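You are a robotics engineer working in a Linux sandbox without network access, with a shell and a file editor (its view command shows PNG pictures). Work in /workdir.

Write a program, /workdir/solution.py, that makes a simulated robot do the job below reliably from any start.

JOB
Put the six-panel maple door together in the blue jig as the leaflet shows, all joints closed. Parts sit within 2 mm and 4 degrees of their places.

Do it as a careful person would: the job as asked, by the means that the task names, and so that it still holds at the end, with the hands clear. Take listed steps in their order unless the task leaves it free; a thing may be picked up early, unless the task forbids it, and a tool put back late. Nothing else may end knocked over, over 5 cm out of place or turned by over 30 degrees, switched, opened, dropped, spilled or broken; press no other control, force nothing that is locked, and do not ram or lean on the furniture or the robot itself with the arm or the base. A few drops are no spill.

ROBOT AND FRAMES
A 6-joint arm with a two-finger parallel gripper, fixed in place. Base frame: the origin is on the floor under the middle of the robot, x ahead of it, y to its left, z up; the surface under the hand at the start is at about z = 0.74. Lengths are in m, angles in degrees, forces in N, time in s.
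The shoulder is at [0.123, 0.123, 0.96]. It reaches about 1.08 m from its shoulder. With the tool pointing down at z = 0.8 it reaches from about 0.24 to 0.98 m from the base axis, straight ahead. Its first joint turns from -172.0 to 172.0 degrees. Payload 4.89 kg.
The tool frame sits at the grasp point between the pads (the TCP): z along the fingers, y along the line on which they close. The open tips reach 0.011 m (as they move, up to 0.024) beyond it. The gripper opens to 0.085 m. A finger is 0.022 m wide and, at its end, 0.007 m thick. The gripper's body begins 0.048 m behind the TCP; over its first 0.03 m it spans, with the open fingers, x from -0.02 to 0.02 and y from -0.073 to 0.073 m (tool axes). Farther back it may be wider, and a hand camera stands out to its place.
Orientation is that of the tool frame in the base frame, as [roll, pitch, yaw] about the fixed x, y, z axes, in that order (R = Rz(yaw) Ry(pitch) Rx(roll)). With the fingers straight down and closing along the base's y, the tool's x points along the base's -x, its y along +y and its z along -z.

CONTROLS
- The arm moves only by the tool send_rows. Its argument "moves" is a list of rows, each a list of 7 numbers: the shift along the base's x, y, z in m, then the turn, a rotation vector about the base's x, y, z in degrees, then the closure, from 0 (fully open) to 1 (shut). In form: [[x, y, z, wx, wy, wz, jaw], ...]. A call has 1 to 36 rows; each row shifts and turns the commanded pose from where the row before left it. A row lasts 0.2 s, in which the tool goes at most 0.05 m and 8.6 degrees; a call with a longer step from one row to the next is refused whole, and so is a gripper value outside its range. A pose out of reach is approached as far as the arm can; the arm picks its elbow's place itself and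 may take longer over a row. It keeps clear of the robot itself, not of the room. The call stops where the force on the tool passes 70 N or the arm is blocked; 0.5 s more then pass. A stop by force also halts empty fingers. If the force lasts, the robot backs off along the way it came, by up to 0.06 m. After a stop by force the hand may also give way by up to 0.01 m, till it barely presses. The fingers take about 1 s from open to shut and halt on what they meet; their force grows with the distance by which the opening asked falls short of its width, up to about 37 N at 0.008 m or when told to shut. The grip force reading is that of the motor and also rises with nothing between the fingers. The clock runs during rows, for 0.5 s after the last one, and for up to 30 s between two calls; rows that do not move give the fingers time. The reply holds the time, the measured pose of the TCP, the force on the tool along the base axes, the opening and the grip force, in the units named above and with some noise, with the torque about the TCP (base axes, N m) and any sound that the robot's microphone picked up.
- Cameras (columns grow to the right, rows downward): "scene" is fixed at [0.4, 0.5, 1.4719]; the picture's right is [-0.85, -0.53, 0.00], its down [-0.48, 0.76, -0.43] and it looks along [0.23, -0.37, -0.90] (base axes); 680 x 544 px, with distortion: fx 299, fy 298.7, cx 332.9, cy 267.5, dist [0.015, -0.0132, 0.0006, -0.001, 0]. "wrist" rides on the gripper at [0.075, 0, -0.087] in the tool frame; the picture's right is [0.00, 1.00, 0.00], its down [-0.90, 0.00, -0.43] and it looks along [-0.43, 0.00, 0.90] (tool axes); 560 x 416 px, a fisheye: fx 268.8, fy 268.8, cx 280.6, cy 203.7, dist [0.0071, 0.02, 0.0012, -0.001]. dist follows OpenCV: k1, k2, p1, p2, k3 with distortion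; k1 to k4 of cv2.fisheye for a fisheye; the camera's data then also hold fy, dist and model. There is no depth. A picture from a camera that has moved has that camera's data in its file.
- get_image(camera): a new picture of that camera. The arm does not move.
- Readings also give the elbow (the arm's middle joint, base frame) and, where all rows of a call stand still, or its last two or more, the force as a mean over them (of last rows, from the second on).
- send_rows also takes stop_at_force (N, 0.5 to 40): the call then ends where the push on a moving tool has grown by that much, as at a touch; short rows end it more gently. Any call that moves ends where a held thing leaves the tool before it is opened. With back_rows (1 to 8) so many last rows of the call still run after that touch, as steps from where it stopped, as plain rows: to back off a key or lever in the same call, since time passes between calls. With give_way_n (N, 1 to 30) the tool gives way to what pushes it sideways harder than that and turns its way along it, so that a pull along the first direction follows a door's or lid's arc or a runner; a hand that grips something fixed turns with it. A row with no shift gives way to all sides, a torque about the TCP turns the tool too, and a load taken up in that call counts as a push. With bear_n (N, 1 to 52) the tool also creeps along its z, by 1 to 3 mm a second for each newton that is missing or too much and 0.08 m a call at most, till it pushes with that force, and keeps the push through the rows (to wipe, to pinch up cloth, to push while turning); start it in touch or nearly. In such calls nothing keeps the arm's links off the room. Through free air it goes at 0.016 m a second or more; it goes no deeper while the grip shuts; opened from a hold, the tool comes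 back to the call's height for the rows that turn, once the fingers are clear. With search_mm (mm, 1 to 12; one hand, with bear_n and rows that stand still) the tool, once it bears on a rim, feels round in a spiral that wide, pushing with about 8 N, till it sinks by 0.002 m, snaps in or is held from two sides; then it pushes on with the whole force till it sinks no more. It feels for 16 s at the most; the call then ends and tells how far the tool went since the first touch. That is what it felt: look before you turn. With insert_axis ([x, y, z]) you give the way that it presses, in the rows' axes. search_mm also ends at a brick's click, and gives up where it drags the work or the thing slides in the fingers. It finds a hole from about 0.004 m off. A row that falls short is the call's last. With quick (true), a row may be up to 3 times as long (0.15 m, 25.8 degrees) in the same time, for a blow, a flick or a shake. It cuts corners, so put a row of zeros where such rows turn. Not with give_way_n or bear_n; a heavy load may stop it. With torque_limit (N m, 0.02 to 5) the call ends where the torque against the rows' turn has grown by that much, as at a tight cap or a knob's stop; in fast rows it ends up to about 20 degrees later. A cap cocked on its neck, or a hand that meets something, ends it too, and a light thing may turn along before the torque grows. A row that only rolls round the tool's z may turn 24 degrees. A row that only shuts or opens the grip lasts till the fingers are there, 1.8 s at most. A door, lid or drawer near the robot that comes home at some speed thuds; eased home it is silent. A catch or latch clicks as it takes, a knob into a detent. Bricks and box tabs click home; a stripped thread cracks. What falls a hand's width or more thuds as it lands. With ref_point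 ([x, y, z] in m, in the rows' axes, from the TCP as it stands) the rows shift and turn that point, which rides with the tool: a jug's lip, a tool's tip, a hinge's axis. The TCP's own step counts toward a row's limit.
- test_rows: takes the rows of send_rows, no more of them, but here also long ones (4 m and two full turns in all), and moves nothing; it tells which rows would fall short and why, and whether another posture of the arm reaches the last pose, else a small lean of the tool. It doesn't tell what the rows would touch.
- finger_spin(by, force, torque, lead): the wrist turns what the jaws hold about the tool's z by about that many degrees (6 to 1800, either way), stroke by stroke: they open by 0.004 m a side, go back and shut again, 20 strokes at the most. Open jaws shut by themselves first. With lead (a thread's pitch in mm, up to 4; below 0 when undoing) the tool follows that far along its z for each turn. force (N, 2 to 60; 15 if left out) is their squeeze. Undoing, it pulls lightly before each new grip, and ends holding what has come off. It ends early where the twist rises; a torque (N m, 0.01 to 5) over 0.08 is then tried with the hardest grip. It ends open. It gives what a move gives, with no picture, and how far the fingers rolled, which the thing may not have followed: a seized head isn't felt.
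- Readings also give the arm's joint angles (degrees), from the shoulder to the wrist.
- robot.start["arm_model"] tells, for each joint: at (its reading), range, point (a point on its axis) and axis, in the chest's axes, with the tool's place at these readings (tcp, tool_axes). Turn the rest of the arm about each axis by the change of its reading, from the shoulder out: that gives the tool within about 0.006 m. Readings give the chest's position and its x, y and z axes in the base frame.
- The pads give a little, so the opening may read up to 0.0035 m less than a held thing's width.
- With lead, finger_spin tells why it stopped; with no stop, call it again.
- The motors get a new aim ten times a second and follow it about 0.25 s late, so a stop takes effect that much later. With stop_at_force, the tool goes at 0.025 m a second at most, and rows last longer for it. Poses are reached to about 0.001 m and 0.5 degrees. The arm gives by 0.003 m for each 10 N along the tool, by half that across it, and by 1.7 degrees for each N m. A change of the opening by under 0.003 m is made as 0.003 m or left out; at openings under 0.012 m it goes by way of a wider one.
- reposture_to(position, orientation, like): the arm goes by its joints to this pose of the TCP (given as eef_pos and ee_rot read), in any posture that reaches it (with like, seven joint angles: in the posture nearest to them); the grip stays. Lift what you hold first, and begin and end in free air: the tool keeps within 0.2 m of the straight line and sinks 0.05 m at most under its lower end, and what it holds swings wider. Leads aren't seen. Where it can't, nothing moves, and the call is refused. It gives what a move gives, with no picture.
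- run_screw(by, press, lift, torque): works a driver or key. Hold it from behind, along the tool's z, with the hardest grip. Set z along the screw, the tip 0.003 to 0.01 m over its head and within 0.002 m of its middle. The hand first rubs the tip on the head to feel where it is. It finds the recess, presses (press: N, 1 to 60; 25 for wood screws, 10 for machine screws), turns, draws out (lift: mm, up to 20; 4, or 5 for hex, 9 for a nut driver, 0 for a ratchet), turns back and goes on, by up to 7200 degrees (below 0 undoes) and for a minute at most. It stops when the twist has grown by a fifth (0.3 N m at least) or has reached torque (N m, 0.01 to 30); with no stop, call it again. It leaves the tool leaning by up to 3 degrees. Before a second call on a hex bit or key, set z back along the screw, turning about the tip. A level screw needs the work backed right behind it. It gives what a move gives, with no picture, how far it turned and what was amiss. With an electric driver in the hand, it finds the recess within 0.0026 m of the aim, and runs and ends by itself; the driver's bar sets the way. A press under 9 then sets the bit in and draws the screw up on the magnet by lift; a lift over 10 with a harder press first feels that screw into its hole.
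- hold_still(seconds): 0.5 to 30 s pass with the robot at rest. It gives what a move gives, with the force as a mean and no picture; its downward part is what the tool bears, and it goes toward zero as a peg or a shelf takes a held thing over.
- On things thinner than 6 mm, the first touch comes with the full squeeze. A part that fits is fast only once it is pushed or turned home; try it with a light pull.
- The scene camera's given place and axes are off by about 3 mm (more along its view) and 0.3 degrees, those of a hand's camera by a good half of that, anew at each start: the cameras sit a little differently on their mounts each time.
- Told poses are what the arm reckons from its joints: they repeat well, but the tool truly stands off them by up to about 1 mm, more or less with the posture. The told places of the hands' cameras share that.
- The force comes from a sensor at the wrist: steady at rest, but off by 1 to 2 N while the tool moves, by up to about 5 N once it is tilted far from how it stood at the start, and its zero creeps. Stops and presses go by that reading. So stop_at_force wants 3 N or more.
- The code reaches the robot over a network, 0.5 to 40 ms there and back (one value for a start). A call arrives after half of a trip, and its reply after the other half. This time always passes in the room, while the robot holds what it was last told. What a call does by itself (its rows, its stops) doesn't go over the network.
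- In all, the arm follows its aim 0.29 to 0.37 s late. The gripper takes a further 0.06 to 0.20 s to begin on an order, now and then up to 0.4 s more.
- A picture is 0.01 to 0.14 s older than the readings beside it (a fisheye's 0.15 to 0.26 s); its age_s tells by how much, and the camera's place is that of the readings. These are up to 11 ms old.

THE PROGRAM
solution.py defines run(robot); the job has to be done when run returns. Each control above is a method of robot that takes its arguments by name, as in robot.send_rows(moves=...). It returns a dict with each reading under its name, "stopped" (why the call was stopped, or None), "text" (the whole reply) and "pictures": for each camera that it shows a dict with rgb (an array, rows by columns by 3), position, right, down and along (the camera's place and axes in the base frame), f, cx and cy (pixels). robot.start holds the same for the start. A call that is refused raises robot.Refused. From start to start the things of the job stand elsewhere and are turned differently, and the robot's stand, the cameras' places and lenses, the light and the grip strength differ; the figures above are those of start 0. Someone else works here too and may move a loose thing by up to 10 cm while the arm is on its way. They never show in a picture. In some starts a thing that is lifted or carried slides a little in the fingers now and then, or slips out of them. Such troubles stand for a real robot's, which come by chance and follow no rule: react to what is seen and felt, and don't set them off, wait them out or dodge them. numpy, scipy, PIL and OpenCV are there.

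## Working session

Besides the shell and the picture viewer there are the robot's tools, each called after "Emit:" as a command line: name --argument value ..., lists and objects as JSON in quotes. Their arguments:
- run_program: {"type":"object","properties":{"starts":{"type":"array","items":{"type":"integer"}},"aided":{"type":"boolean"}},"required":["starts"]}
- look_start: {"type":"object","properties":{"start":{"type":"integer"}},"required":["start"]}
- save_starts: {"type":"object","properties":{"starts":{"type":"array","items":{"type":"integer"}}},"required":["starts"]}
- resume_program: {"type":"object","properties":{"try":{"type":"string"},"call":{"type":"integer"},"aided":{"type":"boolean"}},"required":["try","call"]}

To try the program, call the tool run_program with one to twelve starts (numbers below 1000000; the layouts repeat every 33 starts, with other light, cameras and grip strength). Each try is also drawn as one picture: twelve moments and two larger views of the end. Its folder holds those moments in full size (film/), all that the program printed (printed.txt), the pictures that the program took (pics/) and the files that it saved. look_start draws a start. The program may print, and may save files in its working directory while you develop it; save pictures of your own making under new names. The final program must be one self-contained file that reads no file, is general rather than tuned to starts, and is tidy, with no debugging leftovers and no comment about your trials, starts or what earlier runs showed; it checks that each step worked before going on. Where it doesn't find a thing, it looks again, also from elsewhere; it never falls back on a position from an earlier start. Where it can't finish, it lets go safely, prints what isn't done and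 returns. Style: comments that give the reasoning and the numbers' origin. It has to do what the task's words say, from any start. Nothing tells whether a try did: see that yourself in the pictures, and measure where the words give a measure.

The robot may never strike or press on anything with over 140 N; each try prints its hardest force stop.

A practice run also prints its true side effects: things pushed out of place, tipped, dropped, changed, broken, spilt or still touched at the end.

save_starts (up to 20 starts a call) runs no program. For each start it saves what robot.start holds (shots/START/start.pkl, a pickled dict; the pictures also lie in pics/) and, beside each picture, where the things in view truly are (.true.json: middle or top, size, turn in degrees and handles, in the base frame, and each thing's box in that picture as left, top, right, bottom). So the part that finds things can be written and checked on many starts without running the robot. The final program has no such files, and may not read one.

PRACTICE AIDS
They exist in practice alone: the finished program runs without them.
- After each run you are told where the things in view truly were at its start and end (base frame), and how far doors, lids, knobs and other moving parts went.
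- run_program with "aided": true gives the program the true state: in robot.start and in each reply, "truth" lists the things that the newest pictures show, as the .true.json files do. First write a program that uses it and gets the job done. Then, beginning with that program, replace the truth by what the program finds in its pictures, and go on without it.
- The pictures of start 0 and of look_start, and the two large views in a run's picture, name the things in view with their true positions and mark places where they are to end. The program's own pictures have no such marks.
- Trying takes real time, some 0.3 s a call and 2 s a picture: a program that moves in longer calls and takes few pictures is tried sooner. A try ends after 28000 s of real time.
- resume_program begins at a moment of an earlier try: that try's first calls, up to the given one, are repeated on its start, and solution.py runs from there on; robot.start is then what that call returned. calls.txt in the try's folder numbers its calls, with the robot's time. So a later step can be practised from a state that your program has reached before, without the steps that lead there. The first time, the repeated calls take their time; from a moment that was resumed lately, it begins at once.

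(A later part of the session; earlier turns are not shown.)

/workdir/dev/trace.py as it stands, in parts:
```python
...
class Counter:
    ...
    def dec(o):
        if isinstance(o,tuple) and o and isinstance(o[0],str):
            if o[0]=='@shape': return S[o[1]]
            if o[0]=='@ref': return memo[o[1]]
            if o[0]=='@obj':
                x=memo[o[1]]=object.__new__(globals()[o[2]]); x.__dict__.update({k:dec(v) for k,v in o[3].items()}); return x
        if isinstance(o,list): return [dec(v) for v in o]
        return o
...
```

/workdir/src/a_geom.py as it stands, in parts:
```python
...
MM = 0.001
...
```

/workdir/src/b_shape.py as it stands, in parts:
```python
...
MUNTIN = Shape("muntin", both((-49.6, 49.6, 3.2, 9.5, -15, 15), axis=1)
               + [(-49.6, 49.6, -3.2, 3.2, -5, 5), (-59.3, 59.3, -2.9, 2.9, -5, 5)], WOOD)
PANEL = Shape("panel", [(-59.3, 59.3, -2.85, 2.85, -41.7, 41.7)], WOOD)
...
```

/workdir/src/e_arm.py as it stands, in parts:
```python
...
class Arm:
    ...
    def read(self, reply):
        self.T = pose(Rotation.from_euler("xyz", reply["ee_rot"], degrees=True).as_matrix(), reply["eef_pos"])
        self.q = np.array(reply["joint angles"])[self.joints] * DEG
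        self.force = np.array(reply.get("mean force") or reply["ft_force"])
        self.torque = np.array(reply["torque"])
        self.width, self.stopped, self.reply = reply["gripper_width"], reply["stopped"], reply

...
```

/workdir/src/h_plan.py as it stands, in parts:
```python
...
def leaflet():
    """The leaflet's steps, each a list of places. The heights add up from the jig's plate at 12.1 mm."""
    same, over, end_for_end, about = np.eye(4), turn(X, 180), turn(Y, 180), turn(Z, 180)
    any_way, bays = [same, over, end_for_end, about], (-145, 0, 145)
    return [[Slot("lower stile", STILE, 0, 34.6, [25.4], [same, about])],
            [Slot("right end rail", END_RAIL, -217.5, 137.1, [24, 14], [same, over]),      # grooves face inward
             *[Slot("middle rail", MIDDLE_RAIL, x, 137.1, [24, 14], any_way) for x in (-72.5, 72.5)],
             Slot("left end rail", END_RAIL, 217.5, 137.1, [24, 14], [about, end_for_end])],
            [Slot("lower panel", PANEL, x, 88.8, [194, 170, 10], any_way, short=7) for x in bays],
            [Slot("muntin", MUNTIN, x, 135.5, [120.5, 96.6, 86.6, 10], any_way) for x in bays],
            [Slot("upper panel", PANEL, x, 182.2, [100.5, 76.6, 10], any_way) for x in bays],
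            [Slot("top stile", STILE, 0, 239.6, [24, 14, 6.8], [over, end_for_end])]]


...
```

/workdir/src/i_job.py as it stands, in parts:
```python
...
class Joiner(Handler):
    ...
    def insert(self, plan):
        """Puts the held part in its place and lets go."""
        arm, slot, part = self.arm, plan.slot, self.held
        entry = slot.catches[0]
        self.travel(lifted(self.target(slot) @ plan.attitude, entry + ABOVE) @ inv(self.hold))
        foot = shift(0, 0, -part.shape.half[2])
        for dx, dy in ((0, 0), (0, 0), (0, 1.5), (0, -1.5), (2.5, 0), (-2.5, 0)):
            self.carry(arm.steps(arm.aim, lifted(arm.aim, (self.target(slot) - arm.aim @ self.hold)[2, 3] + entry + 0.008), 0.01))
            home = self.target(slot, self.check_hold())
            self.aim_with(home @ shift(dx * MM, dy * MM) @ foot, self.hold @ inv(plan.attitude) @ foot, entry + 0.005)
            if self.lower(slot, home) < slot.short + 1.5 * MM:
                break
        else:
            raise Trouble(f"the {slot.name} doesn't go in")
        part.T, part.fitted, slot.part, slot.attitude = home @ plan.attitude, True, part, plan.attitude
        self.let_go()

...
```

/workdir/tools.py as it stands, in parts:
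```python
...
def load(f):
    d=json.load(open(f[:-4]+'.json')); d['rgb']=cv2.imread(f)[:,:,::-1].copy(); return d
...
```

```bash
cd /workdir && cat src/g_find.py; cat dev/common.py dev/trace.py dev/e5.py dev/r.py build.py res.sh log.sh; ./log.sh 019_start0 "CHECKPOINT c11" | tail -70
```

```text
# ---------------------------------------------------------------- finding things

class Mislaid(Trouble):
    """A loose part is not where it was last seen."""

    def __init__(self, part, why="is not where it was"):
        super().__init__(f"a {part.shape.kind} {why}")
        self.part = part


class Rest:
    """A way in which a shape stands, and the level rectangle that then shows from above (mm)."""

    def __init__(self, shape, attitude, top, length, width, least):
        self.shape, self.attitude, self.least = shape, attitude, least
        self.top, self.length, self.width = top * MM, length * MM, width * MM
        self.middle = 0.0 if shape is JIG else self.top - np.abs(attitude[2, :3]) @ shape.half


UPRIGHT, ON_SIDE = np.eye(4), turn(X, 90)
RAIL_FLAT = turn(Z, 90) @ ON_SIDE
JIG_REST = Rest(JIG, UPRIGHT, 11.1, 549.4, 89, 25)
IN_HOLDER = Rest(PANEL, UPRIGHT, 91.4, 118.6, 5.7, 36)
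RESTS = [Rest(STILE, turn(X, 180), 45, 480, 19, 22), Rest(MIDDLE_RAIL, RAIL_FLAT, 19, 160, 45, 20), IN_HOLDER,
         Rest(MUNTIN, UPRIGHT, 30, 99.2, 19, 15)]
NEEDED = {"stile": 2, "rail": 4, "muntin": 3, "panel": 6}


def facing(target, distance, slant, yaw):
    """The tool pose whose camera sees a point `slant` degrees off the vertical, from the side `yaw`.

    The point then lies 10 degrees off the fingers' direction, amid the picture's unhidden part.
    """
    T = pointing_down(yaw, 10 - slant)
    eye = target - distance * (T @ turn(Y, -10))[:3, 2]
    return shift(*(eye - T[:3, :3] @ CAMERA[:3, 3])) @ T


def is_grooved(view, part, face, others):
    """Whether a narrow face has a groove, or None if the picture doesn't settle it."""
    half = part.shape.half
    line = face * half + np.linspace(-0.65, 0.65, 21)[:, None] * half * (half == half.max())
    # The middle and the two lips; seen from the side, a groove is darkest just under its upper lip.
    across = np.array([-5.2, 0, 5.2, -7.5, 7.5]) + 0.6 * part.T[2, 1]
    points = apply(part.T, line[:, None] + across[:, None] * MM * Y)
    uv = view.project(points)
    good = view.shows(uv).all(1) & (unit(view.eye - points[:, 1]) @ (part.T[:3, :3] @ face) > 0.5)
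    for shape, T in others:
        good &= ~shape.hides(T, view.eye, points.reshape(-1, 3)).reshape(points.shape[:2]).any(1)
    if good.sum() < 7 or np.median(np.linalg.norm(uv[good, 0] - uv[good, 2], axis=1)) < 7:     # pixels
        return None
    light = sample(view.smooth, uv[good]).sum(-1) + 1
    # A plain face is evenly shaded; a groove is a fifth darker than its lips or more.
    ratio = np.median(2 * light[:, 1] / (light[:, 0] + light[:, 2]))
    return None if 0.85 < ratio < 0.92 else bool(ratio < 0.9)


class Bench(Cell):
    """Finds the jig and the parts, and finds them again when they are not where they were."""

    def loose(self, kind):
        return [p for p in self.parts if p.shape.kind == kind and not p.fitted]

    def missing(self):
        return [kind for kind, count in NEEDED.items() if sum(p.shape.kind == kind for p in self.parts) < count]

    def look_at(self, target, choices):
        """A picture of a point from the first of some (distance, slant, yaw) that the arm can take."""
        for choice in choices:
            goal = facing(target, *choice)
            if self.room(goal) > 0.012 and self.route(goal) is not None:
                self.travel(goal)
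                return self.look()
        return None

    def overlook(self, target, distance=0.38):
        """A picture of the bench round a point, from as steeply above as the arm reaches."""
        toward = heading(self.arm.points[0] - target)
        return self.look_at(target, [(distance, slant, yaw) for slant in (12, 22, 32, 42, 50)
                                     for yaw in (180, toward)])

    def rest_fit(self, part, view, slack=0.0):
        """Fits a resting part, which stays level. It may be up to `slack` from where it is thought to be."""
        T, others = part.T, self.others(part)
        up = np.abs(T[2, :3]) > 0.7
        if slack:
            ranges = {axis: span(slack, 1.5 * MM) for axis in np.flatnonzero(~up)}
            ranges[3 + up.argmax()] = span(4.0, 1.5) * MM / part.shape.half.max()
            T = best_shift(view, part.shape, T, ranges, others)
        prior = np.r_[np.where(up, 0.5, 5) * MM, np.where(up, 3, 0.05) * DEG]
        fit = Fit([view], part.shape, T, prior, others, reach=4.0)
        twist = numbers(fit.T @ inv(T))[5] / DEG
        fit.T = pose((turn(Z, twist) @ T)[:3, :3], (*fit.T[:2, 3], T[2, 3]))
        return fit

    def confirm(self, part, view, slack=6 * MM):
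        """Whether the picture shows a resting part about where it is thought to be; refines its pose."""
        fit = self.rest_fit(part, view)
        if fit.support < 0.85 and slack:
            fit = max(fit, self.rest_fit(part, view, slack), key=lambda f: f.support * f.count)
        if fit.support > 0.6 and fit.count > 20:
            part.T = fit.T
            return True
        return False

    def candidates(self, view, rest, near, radius):
        """Parts that a picture may show in one way of standing, with their scores."""
        found = find_rectangles(view, self.bench + rest.top, rest.length, rest.width, rest.shape.colour,
                                near, radius, rest.least)
        return [(score, view, Part(rest.shape, T @ shift(0, 0, rest.middle - rest.top) @ rest.attitude))
                for score, T in found[:8]]

    def detect(self, views, near=None, radius=0.3, rests=RESTS):
        """Adds the missing parts that the pictures show."""
        for rest in rests:
            if rest.shape.kind not in self.missing():
                continue
            found = [c for view in views for c in self.candidates(view, rest, view.middle(self.bench) if near is None else near, radius)]
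            for score, view, part in sorted(found, key=lambda c: -c[0]):
                taken = np.vstack([p.blocks() for p in [*self.parts, self.jig]])
                if rest.shape.kind not in self.missing() or clearance(part.blocks(), taken) < -2 * MM:
                    continue
                # One rim of a grooved face and the lit side below it can pass for the whole face.
                if self.confirm(part, view, 14 * MM) and clearance(part.blocks(), taken) > -2 * MM:
                    self.parts.append(part)
                    self.note_grooves(part, views)
                    if rest is IN_HOLDER:       # its share of the holder, which is 90 mm wide and 24 high
                        self.keep_off.append(blocks([(-0.046, 0.046), (-0.021, 0.021), (-0.05, -0.025)], part.T))

    def note_grooves(self, part, views):
        """Reads the narrow faces of a stile or rail; once its grooves are clear, turns the model to suit."""
        if part.known:
            return
        faces, grooved = (Z, -Z) if part.shape is STILE else (X, -X), part.grooved
        for view, index in itertools.product(views, (0, 1)):
            if grooved[index] is None:
                grooved[index] = is_grooved(view, part, faces[index], self.others(part))
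        settled = [p.shape for p in self.parts if p.known]
        one_groove = part.shape is STILE or False in grooved or settled.count(MIDDLE_RAIL) == 2
        if one_groove and grooved != [None, None]:
            part.known = True
            if grooved[0] is False or (grooved[0] is None and grooved[1]):
                part.T = part.T @ turn(X if part.shape is STILE else Z, 180)
            if part.shape is MIDDLE_RAIL:
                part.shape = END_RAIL
        elif part.shape is MIDDLE_RAIL and (grooved == [True, True] or settled.count(END_RAIL) == 2):
            part.known = True

    def identify(self, kind):
        """Looks at the narrow faces of stiles or rails until it is clear where their grooves are."""
        # The outer rails and the faces toward the robot come first: that is the least way to go.
        parts = self.loose(kind)
        parts.sort(key=lambda p, all_parts=tuple(parts): -sum(apart(p.T, other.T)[0] for other in all_parts))
        for slant, side, part in itertools.product((50, 42), (1, -1), parts):
            self.note_grooves(part, [])
            normal = part.T[:3, 2 if kind == "stile" else 0]
            sign = side * np.sign(normal @ (self.arm.points[0] - part.T[:3, 3]))
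            level = abs(normal[2]) > 0.5
            if part.known or (not level and part.grooved[int(sign < 0)] is not None):
                continue
            view = self.overlook(part.T[:3, 3], 0.25) if level else self.look_at(
                part.T[:3, 3], [(0.2, slant - less, heading(sign * normal) + swerve)
                                for swerve in (0, 25, -25, 45, -45) for less in (0, 12)])
            if view:
                if not self.confirm(part, view):
                    raise Mislaid(part)
                self.note_grooves(part, [view])
        for part in parts:
            self.note_grooves(part, [])

    def find_jig(self):
        """Finds the jig, then calibrates the camera on it with the hand turned four ways."""
        for y, x in itertools.product((0.17, -0.15, 0.5), (0.72, 0.9)):
            view = self.overlook(np.array([x, y, self.bench]), 0.42)
            for _, _, jig in self.candidates(view, JIG_REST, (x, y), 0.25)[:2] if view else []:
                if self.confirm(jig, view, 0):
                    break
            else:
                continue
            # The door's frame: x along the jig, y toward the robot.
            jig.T = jig.T @ turn(Z, 0 if jig.T[:3, 1] @ jig.T[:3, 3] < 0 else 180)
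            self.jig = jig
            break
        else:
            raise Trouble("the jig is not to be seen")
        views = [view]
        for x, y, yaw, tilt in ((170, 10, 90, 0), (-170, -10, 90, -45), (-170, -20, 90, 0), (-170, 0, 0, 0), (-150, 0, 180, 0)):
            goal = self.jig.T @ shift(x * MM, y * MM, 0.135) @ pointing_down(yaw, tilt)
            if self.room(goal) > 0.02:
                self.travel(goal)
                views.append(self.look())
        self.calibrate(views)
        return views

    def tour(self):
        """Pictures of the whole bench, which reaches 0.7 m to each side of the jig and 0.4 m behind it."""
        for x, y in ((-0.45, 0.13), (-0.45, -0.12), (-0.1, -0.18), (0.0, 0.16), (0.43, 0.14), (0.4, -0.06)):
            view = self.overlook(apply(self.jig.T, (x, y, 0)))
            if view:
                yield view

    def fence(self, views):
        """Marks the white things behind the jig, the leaflet's board and the can, as room to keep off."""
        gx, gy = np.meshgrid(np.arange(-0.68, 0.68, 0.005), np.arange(-0.06, -0.41, -0.005))
        points = apply(self.jig.T, np.stack([gx, gy, 0 * gx], -1))
        white, seen = np.zeros(gx.shape), np.zeros(gx.shape)
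        for view in views:
            uv = view.project(points)
            shown = view.shows(uv) & (unit(view.eye - points)[..., 2] > 0.45)
            red, _, blue = np.moveaxis(sample(view.smooth, uv), -1, 0)
            white += shown & (blue > 0.8 * red) & (red > 125)
            seen += shown
        kernel = np.ones((5, 5), np.uint8)
        mask = cv2.morphologyEx((white > 0.5 * seen).astype(np.uint8), cv2.MORPH_CLOSE, kernel)
        count, labels = cv2.connectedComponents(cv2.morphologyEx(mask, cv2.MORPH_OPEN, kernel))
        for blob in (labels == i for i in range(1, count)):
            columns = blob.any(0)
            foot = np.c_[gx[0, columns], gy[blob.argmax(0)[columns], 0]]       # its outline toward the robot
            if len(foot) > 50:
                # The board leans back by a third of a right angle from its lower edge, and is 0.3 m high.
                edge = foot[foot[:, 1] > foot[:, 1].max() - 0.07]
                dx, dy, x, y = cv2.fitLine(edge.astype(np.float32), cv2.DIST_L1, 0, 0.01, 0.01).ravel()
                T = self.jig.T @ shift(x, y) @ turn(Z, np.arctan(dy / dx) / DEG) @ turn(X, 25)
                self.keep_off.append(blocks([(edge[0, 0] - x - 0.02, edge[-1, 0] - x + 0.02), (-0.2, 0.005), (0, 0.32)], T))
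            elif blob.sum() > 100:
                x, y = foot[foot[:, 1].argmax()]
                self.keep_off.append(blocks([(x - 0.08, x + 0.07), (y - 0.13, y + 0.03), (0, 0.14)], self.jig.T))

    def survey(self):
        self.find_jig()
        views = list(self.tour())
        self.fence(views)
        self.detect(views)
        if self.missing():
            self.search()
        # Whatever lies between things that stand on the bench is bench, too.
        corners = [apply(p.T, p.shape.points)[:, :2] for p in [*self.parts, self.jig]]
        self.ground = cv2.convexHull(np.vstack(corners).astype(np.float32))

    def review(self, view):
        """Refines the loose parts that a picture shows well, and forgets those that aren't there."""
        for part in [p for p in self.parts if not p.fitted]:
            whole = len(Outline(view, part.shape, part.T).uv)
            shown = len(Outline(view, part.shape, part.T, self.others(part), within=0.48).uv)
            if shown > max(40, 0.7 * whole) and not self.confirm(part, view):
                self.parts.remove(part)

    def search(self, near=None):
        """Looks for the missing parts: round a point or round their kind, then on the whole bench."""
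        for kind in self.missing():
            if near is None and self.loose(kind):
                near = np.mean([p.T[:3, 3] for p in self.loose(kind)], 0)
        first = [] if near is None else (self.overlook(near + offset, 0.32) for offset in (0 * X, 0.1 * X))
        for view in itertools.chain(first, self.tour()):
            if view:
                self.review(view)
                self.detect([view])
            if not self.missing():
                return
import pickle, json, time, os, sys
np.set_printoptions(precision=2, suppress=True, linewidth=170)
def show(T): return f"{np.round(T[:3,3]*1e3,1)}"
def diff(A,B):
    v=numbers(inv(A)@B); return f"{np.round(v[:3]*1e3,2)}{np.round(v[3:]/DEG,2)}"
def draw(view,name,items,scale=2):
    im=cv2.resize(view.rgb.astype(np.uint8)[:,:,::-1],None,fx=scale,fy=scale,interpolation=cv2.INTER_CUBIC)
    for shape,T,others,sides in items:
        o=Outline(view,shape,T,others,sides)
        for p in o.uv: cv2.circle(im,tuple(int(round(x)) for x in (p+0.5)*scale-0.5),1,(0,255,0),-1)
    cv2.imwrite(name,im)
def save(cell,name):
    r=cell.arm.robot; cell.arm.robot=None
    d=dict(cell.__dict__); d['arm']=dict(cell.arm.__dict__); d['arm'].pop('reply')
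    ps=[cell.jig]+cell.parts
    d['held']=ps.index(cell.held) if cell.held else None
    d['parts']=[{**p.__dict__,'shape':p.shape.name} for p in ps]; d.pop('jig')
    d={k:v for k,v in d.items() if k not in ('views',)}
    pickle.dump(d,open(name+'.pkl','wb')); cell.arm.robot=r
    print('SAVED',name,'clock',cell.arm.reply['clock'])
def restore(robot,path,cls=None):
    d=pickle.load(open(path,'rb')); c=object.__new__(cls or Cell); c.__dict__.update(d)
    c.arm=object.__new__(Arm); c.arm.__dict__.update(d['arm']); c.arm.robot=robot
    S={s.name:s for s in globals().values() if isinstance(s,Shape)}
    ps=[]
    for x in d['parts']:
        p=Part(S[x['shape']],x['T']); p.__dict__.update({**x,'shape':p.shape}); ps.append(p)
    c.jig,c.parts=ps[0],ps[1:]; c.held=None if d['held'] is None else ps[d['held']]
    if 'eef_pos' in robot.start: c.arm.read(robot.start)
    return c
def seed(cell,n,jig):
    S={'maple stile':STILE,'end rail':END_RAIL,'middle rail':MIDDLE_RAIL,'door panel':PANEL,'maple muntin':MUNTIN}
    for t in json.load(open(f'/workdir/shots/{n}/pics/000_scene.true.json'))['things']:
        if t['name'] in S: cell.parts.append(Part(S[t['name']],shift(*t['centre'])@turn(Z,t['yaw'])@turn(X,t['tilt'])))
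    cell.jig=Part(JIG,shift(*jig,0.74)@turn(Z,90))
def state(a,tag,ref=None):
    print(tag,diff(ref,a.T) if ref is not None else show(a.T),'F',a.force,'Tq',a.torque,'w',round(a.width*1e3,1),a.stopped or '', 't',a.reply['clock'])
_send=Arm.send; _look=Cell.look; _fit=Fit.__init__; _conf=Bench.confirm
CELL=[None]; NCALL=[0]; VERB=[1]
def who(k=2):
    import inspect as I
    names=[f.function for f in I.stack()[k:k+5]]
    return '<'.join(n for n in names if n not in ('line','send','run','<module>','grip','wrap','look_at','<genexpr>'))[:30]
class Counter:
    def __init__(s,r): s.r=r; s.start=r.start; s.Refused=r.Refused
    def __getattr__(s,k):
        f=getattr(s.r,k)
        def g(**kw):
            NCALL[0]+=1; return f(**kw)
        return g
def send(self,poses,still=0,**o):
    goal=poses[-1] if poses else self.aim
    ok=_send(self,poses,still,**o); c=CELL[0]; w=who()
    if VERB[0] and (not w.startswith(('travel','settle')) or not ok or VERB[0]>1):
        D=c.jig.T if c and c.jig else np.eye(4); s=''
        R=D[:3,:3].T
        if c and c.held is not None and c.jig: s=f' part {diff(D,self.T@c.hold)}' if abs((self.T@c.hold)[2,2])>2 else f' part {np.round(apply(inv(D),(self.T@c.hold)[:3,3])*1e3,1)}'
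        print(f'   [{NCALL[0]}] {w} err {np.round(R@(self.T[:3,3]-goal[:3,3])*1e3,1)}{s} F {np.round(R@self.force,1)} Tq {np.round(R@self.torque,2)} w {self.width*1e3:.1f} {self.stopped or ""}',self.reply.get('sound') or '')
    return ok
Arm.send=send
def fit(self,views,shape,T,prior,others=(),sides=False,reach=3.0,within=9.0):
    _fit(self,views,shape,T,prior,others,sides,reach,within); w=who()
    if VERB[0] and 'detect' not in w and 'review' not in w:
        print(f'   [{NCALL[0]}] fit {w} {shape.name} {diff(T,self.T)} sup {self.support:.2f} n {self.count} sig {np.round(self.sigma[:3]*1e3,1)}{np.round(self.sigma[3:]/DEG,1)}')
        if any(k in w for k in ('check_hold','inspect')): draw(views[0],f'z{NCALL[0]:03d}_{w.split("<")[0]}.png',[(shape,self.T,others,sides)])
Fit.__init__=fit
def checkpoint(c,name):
    r=c.arm.robot; c.arm.robot=None; rep=c.arm.reply; c.arm.reply=None
    class P(pickle.Pickler):
        def persistent_id(s,o):
            if isinstance(o,Shape): return ('shape',o.name)
            if isinstance(o,type) and o.__name__ in ('Part','Slot','Arm','Plan','Joiner'): return ('class',o.__name__)
    def enc(o,memo):
        if isinstance(o,Shape): return ('@shape',o.name)
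        if isinstance(o,(Part,Slot,Arm,Plan,Cell)):
            if id(o) in memo: return ('@ref',id(o))
            memo.add(id(o)); return ('@obj',id(o),type(o).__name__,{k:enc(v,memo) for k,v in o.__dict__.items()})
        if isinstance(o,list): return [enc(v,memo) for v in o]
        return o
    pickle.dump((NCALL[0],enc(c,set())),open(name+'.pkl','wb')); c.arm.robot=r; c.arm.reply=rep
    print('CHECKPOINT',name,'call',NCALL[0],'clock',rep['clock'])
def revive(robot,path):
    n,d=pickle.load(open(path,'rb')); NCALL[0]=n; memo={}
    S={s.name:s for s in globals().values() if isinstance(s,Shape)}
    def dec(o):
        if isinstance(o,tuple) and o and isinstance(o[0],str):
            if o[0]=='@shape': return S[o[1]]
            if o[0]=='@ref': return memo[o[1]]
            if o[0]=='@obj':
                x=memo[o[1]]=object.__new__(globals()[o[2]]); x.__dict__.update({k:dec(v) for k,v in o[3].items()}); return x
        if isinstance(o,list): return [dec(v) for v in o]
        return o
    c=dec(d); c.arm.robot=Counter(robot); CELL[0]=c
    if 'eef_pos' in robot.start: c.arm.read(robot.start)
    return c
def begin(robot):
    c=Joiner(Counter(robot)); CELL[0]=c; return c
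def go_on(c):
    for i,slot in enumerate(s for step in c.steps for s in step):
        if slot.part: continue
        checkpoint(c,f'c{i}'); print('==',slot.name)
        if i==1: c.keep_at(c.fetch_muntins)
        c.keep_at(c.put_in,slot)
    print('DONE')
def run(robot):
    c=begin(robot); c.survey(); print('missing',c.missing(),'mount',diff(np.eye(4),c.mount),show(c.jig.T))
    go_on(c)
def run(robot):
    c=revive(robot,'/workdir/runs/018_start0/c8.pkl'); go_on(c)
import sys,glob
parts=sorted(glob.glob('/workdir/src/[a-y]_*.py'))
src=''.join(open(p).read() for p in parts)
if len(sys.argv)>1:
    for n in ['common','trace']+sys.argv[1:]: src+='\n\n'+open(f'/workdir/dev/{n}.py').read()
compile(src,'solution','exec')
open('/workdir/solution.py','w').write(src); print(len(src.splitlines()),'lines')
#!/bin/bash
# usage: res.sh RUN CHECKPOINT : builds a solution that goes on from that checkpoint, prints the call number
cat > /workdir/dev/r.py <<EOT
def run(robot):
    c=revive(robot,'/workdir/runs/$1/$2.pkl'); go_on(c)
EOT
cd /workdir; python3 build.py e5 r; grep "CHECKPOINT $2 " runs/$1/printed.txt
#!/bin/bash
# usage: log.sh RUN FROM [TO]
sed -n "/$2/,/${3:-DONE}/p" /workdir/runs/$1/printed.txt | sed 's/<put_in//; s/<keep_at//; s/<go_on//; s/rest_fit<confirm<//; s/stopped in row.*as was asked.*/STOP/; s/ sig .*//' | grep -v "sup 0.00 n 0" | cut -c1-190
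   [498] carry<insert<go err [-0.1 -0.  -0.3] part [ -0.8  -0.9 290.4] F [-0.1  0.6 -0.8] Tq [-0.08 -0.02 -0.01] w 5.6  
   [499] fit check_hold<insert<keep_ panel [-0.03 -0.07  0.01][-0.09  0.03  0.11] sup 0.47 n 31
   [499] fit target<insert<g middle rail [ 0.07 -0.24  0.03][-0.05 -0.   -0.02] sup 0.87 n 56
   [500] aim_with<insert err [ 0.3 -0.6 -0.2] part [  2.5  -0.2 287.5] F [-0.6  0.2 -0.6] Tq [-0.   -0.12  0.02] w 5.6  
   [501] go<lower<insert err [ 0.1 -0.3 -0.5] part [  2.3   0.1 285.2] F [-0.7  0.2 -0.5] Tq [-0.04 -0.1   0.  ] w 5.6  
   [502] go<way_round<lower<insert err [ 0.1 -0.7  0.4] part [  2.4  -0.3 281.6] F [-0.8  0.2  1.3] Tq [-0.01 -0.15  0.02] w 5.6  
   [503] go<way_round<lower<insert err [-0.2 -0.8  2. ] part [  2.3  -0.4 281.2] F [-1.4  0.2  5.6] Tq [-0.05 -0.37  0.03] w 5.6  
   [504] lower<insert err [ 0.  -0.7 -0.8] part [  2.2  -0.3 283.4] F [-0.5 -0.2 -0.8] Tq [ 0.02 -0.07  0.01] w 5.6  
   [505] lower<insert err [ 0.4 -0.7 -0.7] part [  2.   -0.3 283.5] F [-0.5 -0.1 -1. ] Tq [-0.   -0.08  0.01] w 5.6  
   [506] go<way_round<lower<insert err [-0.1 -0.2  0.6] part [  1.6   0.2 281.8] F [-0.8  0.   0.9] Tq [ 0.02 -0.14  0.03] w 5.6  
   [507] go<way_round<lower<insert err [-0.4 -0.3  2.2] part [  1.5   0.1 281.4] F [-1.6  0.1  5.1] Tq [ 0.01 -0.37  0.03] w 5.6  
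   [508] lower<insert err [-0.2 -0.1 -0.6] part [  1.4   0.3 283.6] F [-0.3  0.2 -0.5] Tq [-0.03 -0.04  0.  ] w 5.6  
   [509] lower<insert err [ 0.3 -0.1 -0.4] part [  1.3   0.3 283.8] F [-0.1 -0.1 -0.4] Tq [ 0.01 -0.03  0.01] w 5.6  
   [510] go<way_round<lower<insert err [ 0.1 -0.1 -0.3] part [  1.1   0.3 280.9] F [-0.3  0.1 -0. ] Tq [-0.   -0.05  0.01] w 5.6  
   [511] go<way_round<lower<insert err [ 0.1 -0.1 -0.1] part [  1.    0.3 279.1] F [-0.7  0.5 -0. ] Tq [-0.11 -0.05  0.02] w 5.6  
   [512] go<way_round<lower<insert err [ 0.2 -0.2 -0.6] part [  1.1   0.2 276.6] F [-0.9  0.1  0. ] Tq [-0.02 -0.1   0.02] w 5.6  
   [513] go<lower<insert err [ 0.  -0.3 -0.5] part [  0.9   0.1 261.3] F [-0.   0.1 -0.3] Tq [-0.04  0.07  0.02] w 5.6  
   [514] go<way_round<lower<insert err [-0.1 -0.3 -0.5] part [  0.8   0.1 256.8] F [-0.4  0.2 -0. ] Tq [-0.03  0.    0.01] w 5.6  
   [515] go<way_round<lower<insert err [-0.3 -0.2 -0.8] part [  0.6   0.2 254.5] F [-0.7  0.3 -0.2] Tq [-0.06 -0.04  0.02] w 5.6  
   [516] go<way_round<lower<insert err [-0.2 -0.1 -0.5] part [  0.8   0.3 252.8] F [-0.7  0.3 -0.2] Tq [-0.05 -0.05  0.02] w 5.6  
   [517] go<lower<insert err [-0.5 -0.4  0.5] part [  0.4  -0.  195.7] F [-0.8  0.2 -0. ] Tq [-0.06  0.    0.01] w 5.6  
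   [518] go<way_round<lower<insert err [-0.5 -0.4  0.6] part [  0.4  -0.  191.3] F [-0.6  0.4  0.2] Tq [-0.07 -0.04  0.  ] w 5.6  
   [519] go<way_round<lower<insert err [-0.6 -0.4  0.4] part [  0.3  -0.  189.1] F [-0.8  0.3 -0.2] Tq [0.   0.   0.02] w 5.6  
   [520] go<way_round<lower<insert err [-0.5 -0.1  0.3] part [  0.4   0.3 187. ] F [-1.   0.3 -0.4] Tq [-0.04 -0.07  0.02] w 5.6  
   [521] go<lower<insert err [-0.7 -0.3  0.4] part [  0.2   0.1 185.6] F [-0.9  0.2 -0.1] Tq [-0.02 -0.06  0.01] w 5.6  
   [522] go<lower<insert err [ 0.1 -0.   5.7] part [  0.6   0.2 183.9] F [0.2 0.1 1.3] Tq [-0.04  0.07  0.01] w 5.6 STOP
   [523] carry<insert<go err [-0.2  0.1 -0.5] part [  0.5   0.4 290.2] F [-0.   0.  -1.2] Tq [ 0.03 -0.01  0.  ] w 5.6  
   [524] fit check_hold<insert<keep_ panel [-0.06 -0.03 -0.03][-0.07  0.18 -0.12] sup 0.43 n 28
   [524] fit target<insert<g middle rail [0.31 0.2  0.02][ 0.04 -0.01  0.01] sup 0.73 n 54
   [525] aim_with<insert err [ 0.2 -0.4 -0.5] part [ -2.6   0.  287.2] F [ 0.3 -0.2 -0.7] Tq [0.02 0.07 0.02] w 5.6  
   [526] aim_with<insert err [ 0.   0.1 -0.4] part [ -3.2   0.9 287.3] F [-0.2 -0.  -0.7] Tq [-0.   -0.05  0.02] w 5.6  
   [527] go<lower<insert err [ 0.1  0.2 -0.5] part [ -3.1   1.  285.2] F [-0.   0.5 -0.6] Tq [-0.08  0.    0.03] w 5.6  
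   [528] go<way_round<lower<insert err [0.2 0.1 0.3] part [ -3.1   0.9 281.5] F [-0.2  0.2  0.1] Tq [-0.02 -0.06  0.01] w 5.6  
   [529] go<way_round<lower<insert err [ 0.1 -0.1  0.2] part [ -3.2   0.7 279.4] F [-0.2 -0.2 -0.3] Tq [ 0.03 -0.09  0.01] w 5.6  
   [530] go<way_round<lower<insert err [0.2 0.2 0.1] part [ -3.1   1.  277.3] F [ 0.1 -0.2  0.1] Tq [0.04 0.01 0.01] w 5.6  
   [531] go<lower<insert err [ 0.3 -0.2  0.1] part [ -3.    0.6 261.9] F [ 0.1 -0.2  0.3] Tq [ 0.04 -0.07  0.01] w 5.6  
   [532] go<way_round<lower<insert err [ 0.3 -0.3 -0.2] part [ -2.9   0.5 257.1] F [ 0.  -0.1 -0.5] Tq [-0.01 -0.03  0.01] w 5.6  
   [533] go<way_round<lower<insert err [ 0.3 -0.4 -0.1] part [ -2.9   0.4 255.2] F [-0.1 -0.6 -0.1] Tq [ 0.07 -0.04  0.02] w 5.6  
   [534] go<way_round<lower<insert err [-0.3 -0.6 -0.2] part [ -3.5   0.2 253.1] F [0.2 0.4 0.1] Tq [-0.07 -0.08  0.01] w 5.6  
   [535] go<lower<insert err [-0.1 -0.4  0.4] part [ -3.4   0.4 195.6] F [-0.  -0.1  0.2] Tq [ 0.01 -0.07  0.01] w 5.6  
   [536] go<way_round<lower<insert err [ 0.2 -0.6  0.8] part [ -3.1   0.2 191.5] F [-0.2  0.3 -0.4] Tq [-0.06 -0.07  0.01] w 5.6  
   [537] go<way_round<lower<insert err [ 0.5 -0.5  0.3] part [ -2.8   0.3 189. ] F [-0.1 -0.2 -0.2] Tq [ 0.05 -0.08  0.01] w 5.6  
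   [538] go<way_round<lower<insert err [ 0.1 -0.3  0.2] part [ -3.2   0.5 186.9] F [-0.1 -0.5 -0.1] Tq [ 0.06 -0.08  0.  ] w 5.6  
   [539] go<lower<insert err [-0.1  0.2 -0. ] part [ -3.4   1.  185.2] F [-0.3 -0.1  0.3] Tq [-0.05 -0.05  0.  ] w 5.6  
   [540] go<lower<insert err [ 0.1 -0.1  6.3] part [ -3.6   0.6 184.5] F [ 0.3 -0.2  1. ] Tq [0. 0. 0.] w 5.6 STOP
the upper panel doesn't go in; trying again
Traceback (most recent call last):
  File "solution.py", line 1507, in run
    c=revive(robot,'/workdir/runs/018_start0/c8.pkl'); go_on(c)
                                                       ~~~~~^^^
  File "solution.py", line 1499, in go_on
    c.keep_at(c.put_in,slot)
    ~~~~~~~~~^^^^^^^^^^^^^^^
  File "solution.py", line 1380, in keep_at
    self.recover(trouble)
    ~~~~~~~~~~~~^^^^^^^^^
  File "solution.py", line 1368, in recover
    raise trouble
  File "solution.py", line 1377, in keep_at
    return task(*args)
  File "solution.py", line 1389, in put_in
    self.insert(plan)
    ~~~~~~~~~~~^^^^^^
  File "solution.py", line 1325, in insert
    raise Trouble(f"the {slot.name} doesn't go in")
<run_path>.Trouble: the upper panel doesn't go in
```

View /workdir/start0/pics/000_scene.png

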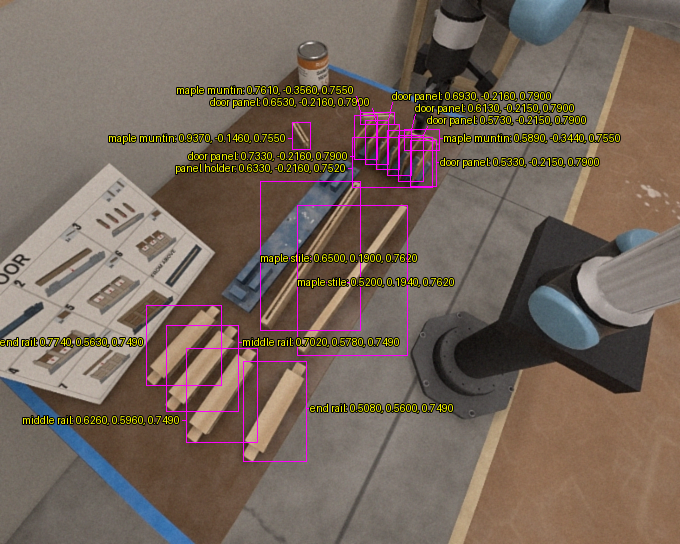

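```bash
cd /workdir && ls; ls runs | tail -22; ls runs/019_start0 runs/019_start0/film; ./log.sh 019_start0 "CHECKPOINT c11" "CHECKPOINT c12" | tail -22; cat shots/0/pics/000_scene.true.json | head -c 1800
```

```text
ba.py
build.py
dev
lib.py
log.sh
meas.py
mont.py
pics
res.sh
runs
shots
solution.py
src
start0
stats.py
t_arm.py
t_cal.py
t_det.py
t_det2.py
t_face.py
t_find.py
t_flat.py
t_jig.py
t_mask.py
t_plan.py
t_plan2.py
t_plan3.py
t_prof.py
t_reach.py
tools.py
view
010_start0
011_start0
012_start0
013_start0
014_start0
015_start1
015_start14
015_start17
015_start19
015_start2
015_start3
015_start4
015_start9
016_start0
017_start13
017_start17
017_start19
017_start41
017_start8
017_start9
018_start0
019_start0
runs/019_start0:
c10.pkl
c11.pkl
c12.pkl
c8.pkl
c9.pkl
calls.txt
film
film.png
pics
printed.txt
solution.py
z211_check_hold.png
z254_inspect.png
z266_check_hold.png
z289_inspect.png
z310_check_hold.png
z335_inspect.png
z346_check_hold.png
z363_check_hold.png
z380_check_hold.png
z399_check_hold.png
z418_inspect.png
z429_check_hold.png
z446_check_hold.png
z465_check_hold.png
z482_check_hold.png
z499_check_hold.png
z524_check_hold.png

runs/019_start0/film:
00_0s.png
01_47s.png
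02_87s.png
03_118s.png
04_170s.png
05_246s.png
06_339s.png
07_475s.png
08_656s.png
09_769s.png
10_900s.png
11_999s.png
   [398] carry<insert<go err [-0.   0.3 -0.6] part [-145.2    1.4  290.1] F [-0.9  0.2 -1. ] Tq [-0.04 -0.14  0.  ] w 5.6  
   [399] fit check_hold<insert<keep_ panel [-0.    0.12 -0.13][ 0.3   0.04 -0.06] sup 0.30 n 29
   [399] fit target<insert<g middle rail [ 0.14 -0.2   0.02][ 0.04 -0.    0.02] sup 0.80 n 57
   [400] aim_with<insert err [ 0.2  0.1 -1. ] part [-145.    -0.8  286.7] F [-0.6  0.3 -0.8] Tq [-0.08 -0.12  0.01] w 5.6  
   [401] go<lower<insert err [ 0.3  0.  -0.7] part [-144.9   -0.9  285. ] F [-0.5  0.5 -0.6] Tq [-0.05 -0.08  0.01] w 5.6  
   [402] go<way_round<lower<insert err [ 0.1 -0.1 -0.4] part [-145.1   -1.   280.8] F [-0.6  0.4 -0.6] Tq [-0.07 -0.09  0.03] w 5.6  
   [403] go<way_round<lower<insert err [ 0.1 -0.1 -0.6] part [-145.1   -1.   278.6] F [-0.5  0.7 -0.6] Tq [-0.13 -0.06  0.02] w 5.6  
   [404] go<way_round<lower<insert err [ 0.2 -0.1 -0.8] part [-145.    -1.   276.4] F [-0.6  0.4 -0.3] Tq [-0.04 -0.06  0.01] w 5.6  
   [405] go<lower<insert err [ 0.1  0.  -0.2] part [-145.1   -0.9  261.6] F [-0.8 -0.2 -0.5] Tq [ 0.06 -0.1   0.02] w 5.6  
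   [406] go<way_round<lower<insert err [ 0.1 -0.2 -0.4] part [-145.1   -1.1  256.9] F [-1.  -0.1 -0.1] Tq [ 0.04 -0.09  0.02] w 5.6  
   [407] go<way_round<lower<insert err [ 0.1  0.1 -0.8] part [-145.1   -0.8  254.5] F [-0.9  0.4 -0.5] Tq [-0.03 -0.06  0.02] w 5.6  
   [408] go<way_round<lower<insert err [ 0.3  0.1 -0.6] part [-144.9   -0.8  252.7] F [-0.9  0.1 -0.4] Tq [-0.01 -0.16  0.02] w 5.6  
   [409] go<lower<insert err [0.1 0.  0.1] part [-145.1   -1.   195.3] F [-0.7  0.4 -0.3] Tq [-0.03 -0.1   0.  ] w 5.6  
   [410] go<way_round<lower<insert err [ 0.   0.  -0.2] part [-145.2   -1.   190.5] F [-0.3 -0.1  0. ] Tq [ 0.08 -0.05  0.02] w 5.6  
   [411] go<way_round<lower<insert err [ 0.  -0.2 -0.2] part [-145.2   -1.2  188.5] F [-0.4  0.4 -0.1] Tq [-0.02 -0.05  0.01] w 5.6  
   [412] go<way_round<lower<insert err [ 0.1  0.1 -0.2] part [-145.1   -0.9  186.5] F [-0.6  0.3 -0.1] Tq [-0.02 -0.07  0.02] w 5.6  
   [413] go<lower<insert err [0.1 0.2 0.1] part [-145.1   -0.8  185.3] F [-1.   0.4 -0.4] Tq [-0.   -0.15  0.01] w 5.6  
   [414] go<lower<insert err [-0.2  0.2  5.3] part [-145.4   -0.8  183.5] F [-1.2  0.4  1.5] Tq [-0.02 -0.21  0.03] w 5.6 STOP
   [415] let_go<insert err [ 0.   0.1 -0. ] part [-145.4   -0.7  183.5] F [-0.9  0.4  0.3] Tq [-0.09 -0.14  0.01] w 20.0  
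   [416] let_go<insert<g err [ 0.1 -0.2 -0.4] F [-0.6 -0.  -0.6] Tq [-0.01 -0.1   0.01] w 20.0  
   [418] fit inspect panel [ 1.06 -0.05  1.66][-0.02  0.11 -0.  ] sup 1.00 n 60
CHECKPOINT c12 call 418 clock 802.0
{"time_s": 0.0, "things": [{"name": "maple stile", "centre": [0.65, 0.19, 0.762], "size": [0.48, 0.019, 0.045], "yaw": -87.0, "tilt": 0, "foot_top_z": [0.74, 0.785], "box": [260, 181, 360, 330]}, {"name": "maple stile", "centre": [0.52, 0.194, 0.762], "size": [0.48, 0.019, 0.045], "yaw": -92.0, "tilt": 180, "foot_top_z": [0.74, 0.785], "box": [297, 205, 407, 355]}, {"name": "end rail", "centre": [0.508, 0.56, 0.749], "size": [0.045, 0.019, 0.208], "yaw": 3.0, "tilt": 90, "foot_top_z": [0.74, 0.759], "box": [243, 361, 306, 461]}, {"name": "middle rail", "centre": [0.626, 0.596, 0.749], "size": [0.045, 0.019, 0.208], "yaw": 2.0, "tilt": 90, "foot_top_z": [0.74, 0.759], "box": [186, 348, 257, 442]}, {"name": "middle rail", "centre": [0.702, 0.578, 0.749], "size": [0.045, 0.019, 0.208], "yaw": 0.0, "tilt": 90, "foot_top_z": [0.74, 0.759], "box": [166, 325, 238, 411]}, {"name": "end rail", "centre": [0.774, 0.563, 0.749], "size": [0.045, 0.019, 0.208], "yaw": -2.0, "tilt": 90, "foot_top_z": [0.74, 0.759], "box": [146, 305, 221, 385]}, {"name": "door panel", "centre": [0.533, -0.215, 0.79], "size": [0.119, 0.006, 0.084], "yaw": -90.0, "tilt": 0, "foot_top_z": [0.748, 0.831], "box": [410, 140, 436, 186]}, {"name": "door panel", "centre": [0.573, -0.215, 0.79], "size": [0.119, 0.006, 0.084], "yaw": -90.0, "tilt": 0, "foot_top_z": [0.748, 0.831], "box": [398, 135, 423, 181]}, {"name": "door panel", "centre": [0.613, -0.215, 0.79], "size": [0.119, 0.006, 0.084], "yaw": -90.0, "tilt": 0, "foot_top_z": [0.748, 0.831], "box": [387, 130, 411, 175]}, {"name": "door panel", "centre":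 [0.653, -0.216, 0.79], "size": [0.119, 0.006, 0.084], "yaw": -90.0, "tilt": 0, "foot_top_z": [0.748, 0.831], "box": [376, 124, 399, 169]}, {"name": "door panel", "centre": [0.693, -0.216, 0.79], "size": [0
```

```bash
cd /workdir && ls view pics | head -120; ls runs/019_start0/pics | head -20; python3 - <<'E'
import json
d=json.load(open('/workdir/shots/0/pics/000_scene.true.json'))
print(d.keys())
for t in d['things'][10:]: print(t)
E
```

```text
pics:

view:
a.png
b.png
c.png
c0.png
c1.png
c2.png
c3.png
c4.png
d.png
f0.png
f1.png
f14.png
f17.png
f19.png
f2.png
f4.png
f9.png
m.png
m0.png
m1.png
237_wrist.json
237_wrist.png
240_wrist.json
240_wrist.png
242_wrist.json
242_wrist.png
250_wrist.json
250_wrist.png
296_wrist.json
296_wrist.png
299_wrist.json
299_wrist.png
301_wrist.json
301_wrist.png
308_wrist.json
308_wrist.png
333_wrist.json
333_wrist.png
337_wrist.json
337_wrist.png
dict_keys(['time_s', 'things'])
{'name': 'door panel', 'centre': [0.693, -0.216, 0.79], 'size': [0.119, 0.006, 0.084], 'yaw': -90.0, 'tilt': 0, 'foot_top_z': [0.748, 0.831], 'box': [365, 120, 388, 164]}
{'name': 'door panel', 'centre': [0.733, -0.216, 0.79], 'size': [0.119, 0.006, 0.084], 'yaw': -90.0, 'tilt': 0, 'foot_top_z': [0.748, 0.831], 'box': [354, 115, 377, 159]}
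{'name': 'maple muntin', 'centre': [0.937, -0.146, 0.755], 'size': [0.119, 0.019, 0.03], 'yaw': -32.0, 'tilt': 0, 'foot_top_z': [0.74, 0.77], 'box': [292, 122, 310, 149]}
{'name': 'maple muntin', 'centre': [0.589, -0.344, 0.755], 'size': [0.119, 0.019, 0.03], 'yaw': 2.0, 'tilt': 0, 'foot_top_z': [0.74, 0.77], 'box': [404, 129, 439, 150]}
{'name': 'maple muntin', 'centre': [0.761, -0.356, 0.755], 'size': [0.119, 0.019, 0.03], 'yaw': 37.0, 'tilt': 0, 'foot_top_z': [0.74, 0.77], 'box': [360, 112, 394, 124]}
{'name': 'panel holder', 'centre': [0.633, -0.216, 0.752], 'size': [0.09, 0.236, 0.024], 'yaw': -90.0, 'tilt': 0, 'foot_top_z': [0.74, 0.764], 'box': [352, 137, 432, 187]}
```

View /workdir/runs/019_start0/z418_inspect.png

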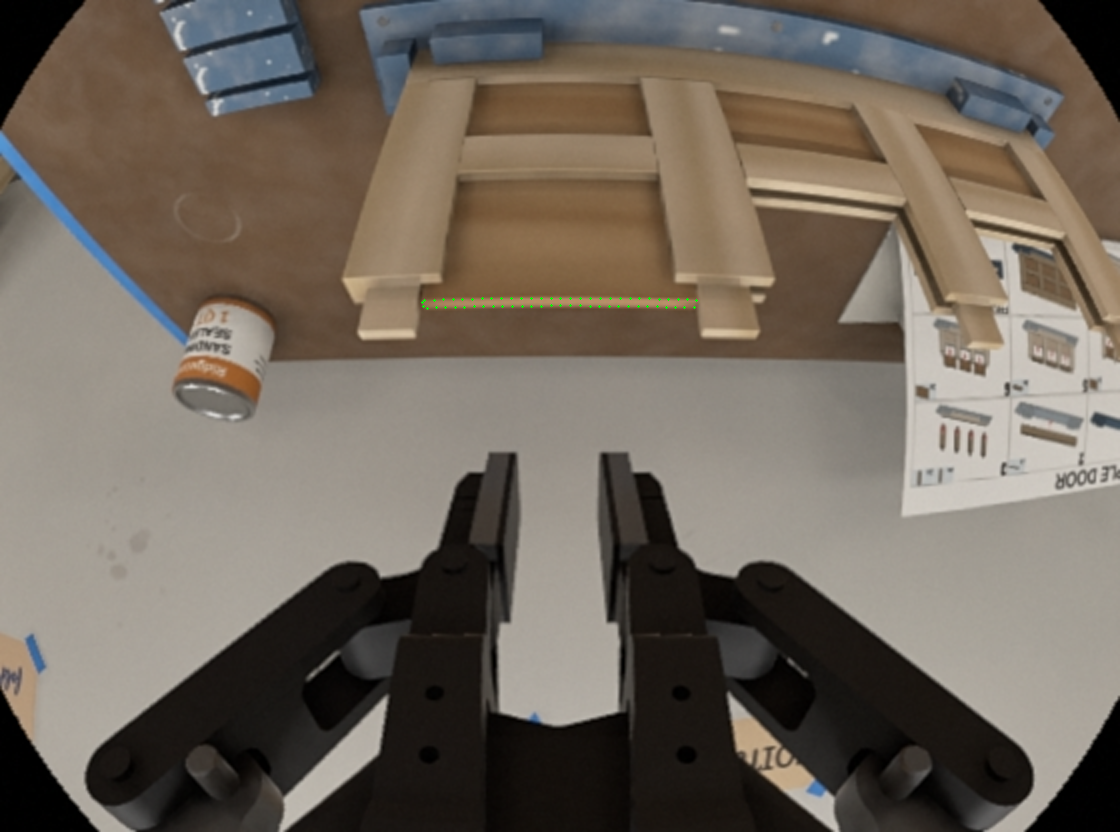

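```bash
cd /workdir && python3 - <<'E'
import re
p='src/h_plan.py'; s=open(p).read()
s=s.replace('x, 135.5, [120.5, 96.6, 86.6, 10]','x, 136.3, [119.8, 95.8, 86.5, 9.3]').replace('x, 182.2, [100.5, 76.6, 10]','x, 183.9, [99, 75, 9.3]').replace('239.6, [24, 14, 6.8]','239.6, [24, 14, 8.6]')
open(p,'w').write(s)
p='src/b_shape.py'; s=open(p).read()
s=s.replace('[(-49.6, 49.6, -3.2, 3.2, -5, 5), (-59.3, 59.3, -2.9, 2.9, -5, 5)]','[(-49.6, 49.6, -3.2, 3.2, -5.7, 5.7), (-59.3, 59.3, -2.9, 2.9, -5.7, 5.7)]')
open(p,'w').write(s)
p='src/i_job.py'; s=open(p).read()
s=s.replace('< slot.short + 1.5 * MM','< slot.short + 3 * MM')
open(p,'w').write(s)
p='dev/trace.py'; s=open(p).read()
s=s.replace("c=dec(d); c.arm.robot","c=dec(d)\n    for a,b in zip(sum(c.steps,[]),sum(leaflet(),[])): a.__dict__.update({k:v for k,v in b.__dict__.items() if k not in ('part','attitude')})\n    c.arm.robot")
open(p,'w').write(s)
E
./res.sh 019_start0 c12
```

```text
1509 lines
CHECKPOINT c12 call 418 clock 802.0
```

Emit:
resume_program --try "019_start0" --call 418 --aided true

```text
start 0: the program ran to its end; ended at 973 s after 100 calls; force stops 0; side effects: none; picture: runs/020_start0/film.png
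truly, at the start (base frame, m): maple stile middle [0.65, 0.19, 0.762], turned -87.0 degrees; maple stile middle [0.52, 0.194, 0.762], turned -92.0 degrees; end rail middle [0.508, 0.56, 0.749], turned 3.0 degrees; middle rail middle [0.626, 0.596, 0.749], turned 2.0 degrees; middle rail middle [0.702, 0.578, 0.749], turned 0.0 degrees; end rail middle [0.774, 0.563, 0.749], turned -2.0 degrees; door panel middle [0.533, -0.215, 0.79], turned -90.0 degrees; door panel middle [0.573, -0.215, 0.79], turned -90.0 degrees; door panel middle [0.613, -0.215, 0.79], turned -90.0 degrees; door panel middle [0.653, -0.216, 0.79], turned -90.0 degrees; door panel middle [0.693, -0.216, 0.79], turned -90.0 degrees; door panel middle [0.733, -0.216, 0.79], turned -90.0 degrees; maple muntin middle [0.937, -0.146, 0.755], turned -32.0 degrees; maple muntin middle [0.589, -0.344, 0.755], turned 2.0 degrees; maple muntin middle [0.761, -0.356, 0.755], turned 37.0 degrees; panel holder middle [0.633, -0.216, 0.752], turned -90.0 degrees
truly, at the end (base frame, m): maple stile middle [0.74, 0.15, 0.774], turned -90.0 degrees; maple stile middle [0.739, 0.15, 0.979], turned -90.0 degrees; end rail middle [0.739, 0.367, 0.877], turned -90.0 degrees; middle rail middle [0.739, 0.222, 0.877], turned 90.0 degrees; middle rail middle [0.74, 0.077, 0.877], turned 90.0 degrees; end rail middle [0.74, -0.068, 0.877], turned 90.0 degrees; door panel middle [0.739, 0.295, 0.924], turned -90.0 degrees; door panel middle [0.739, 0.15, 0.924], turned -90.0 degrees; door panel middle [0.74, 0.005, 0.924], turned -90.0 degrees; door panel middle [0.739, 0.295, 0.829], turned -90.0 degrees; door panel middle [0.739, 0.149, 0.829], turned -90.0 degrees; door panel middle [0.74, 0.004, 0.829],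 turned -90.0 degrees; maple muntin middle [0.739, 0.005, 0.876], turned -90.0 degrees; maple muntin middle [0.739, 0.295, 0.876], turned 90.0 degrees; maple muntin middle [0.74, 0.15, 0.876], turned 90.0 degrees
 [500] aim_with<insert<put_in<keep_at err [-0.3 -0.9 -1. ] part [ -0.5  -0.2 267.6] F [-0.2  0.1 -2.9] Tq [-0.   -0.04  0.01] w 18.8  
   [501] aim_with<insert<put_in<keep_at err [-0.3 -0.5 -0.6] part [ -0.1   0.9 268. ] F [-0.1  0.  -2.8] Tq [ 0.03  0.01 -0.  ] w 18.8  
   [502] go<lower<insert<put_in err [-0.5 -0.5 -0.9] part [ -0.3   0.9 265.7] F [-0.4 -0.4 -2.3] Tq [ 0.04 -0.07  0.01] w 18.8  
   [503] go<way_round<lower<insert err [-0.4 -0.4 -0.5] part [ -0.2   1.  261.6] F [-0.4 -0.3 -2.3] Tq [ 0.01 -0.08 -0.01] w 18.8  
   [504] go<way_round<lower<insert err [-0.2 -0.7 -0.6] part [  0.    0.7 259.5] F [-0.3 -0.3 -2.6] Tq [-0.01 -0.06  0.01] w 18.8  
   [505] go<way_round<lower<insert err [-0.1 -0.7 -0.5] part [  0.1   0.7 257.6] F [-0.2 -0.  -2.5] Tq [-0.01 -0.07  0.01] w 18.8  
   [506] go<lower<insert<put_in err [ 0.  -0.8 -0.8] part [  0.2   0.6 255.8] F [-0.3 -0.1 -2.5] Tq [ 0.02 -0.08  0.01] w 18.8  
   [507] go<way_round<lower<insert err [-0.6 -0.2 -0.7] part [ -0.4   1.2 251.4] F [-0.4 -0.  -1.9] Tq [-0.03 -0.17  0.02] w 18.8  
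   [508] go<way_round<lower<insert err [-0.4 -0.2 -0.8] part [ -0.2   1.2 249.3] F [-0.1 -0.3 -2.2] Tq [ 0.02 -0.11  0.02] w 18.8  
   [509] go<way_round<lower<insert err [-0.3 -0.5 -0.7] part [ -0.1   0.9 247.4] F [-0.  -0.  -2.6] Tq [-0.02 -0.06  0.  ] w 18.8  
   [510] go<way_round<lower<insert err [-0.3 -0.7 -1.4] part [ -0.1   0.7 245.3] F [ 0.1  0.1 -2.5] Tq [-0.01 -0.03  0.  ] w 18.8  
   [511] go<way_round<lower<insert err [-0.3 -0.6 -1. ] part [ -0.1   0.8 243.7] F [ 0.  -0.1 -2.4] Tq [ 0.02 -0.06  0.  ] w 18.8  
   [512] go<way_round<lower<insert err [-0.3 -0.8 -0.9] part [ -0.1   0.6 241.8] F [-0.3 -0.2 -2.7] Tq [ 0.01 -0.12  0.02] w 18.8  
   [513] go<lower<insert<put_in err [-0.3 -0.8 -0.8] part [ -0.1   0.6 241.8] F [-0.4 -0.2 -2.8] Tq [ 0.01 -0.1   0.01] w 18.8  
   [514] go<lower<insert<put_in err [-0.2 -0.6  3.7] part [  0.    0.7 239.3] F [-0.1 -0.2 -2.2] Tq [-0.   -0.06  0.01] w 18.8 stopped in row 6: the force on the tool changed by as much as was asked; the commanded pose now lies on the row's line, as far along as the tool got 
   [515] let_go<insert<put_in<keep_at err [0. 0. 0.] part [  0.    0.7 239.3] F [-0.4 -0.1 -0.5] Tq [-0.   -0.07  0.01] w 32.4  
   [516] let_go<insert<put_in<keep_at<g err [0.  0.2 0.6] F [-0.7  0.1 -0.7] Tq [-0.01 -0.1   0.01] w 32.4  
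   [518] fit inspect<put_in<keep_at<go_on stile [ 0.13 -0.12  0.58][-0.14 -0.04 -0.1 ] sup 0.58 n 235 sig [0.7 0.3 0.3][0.2 0.1 0.1]
DONE
```

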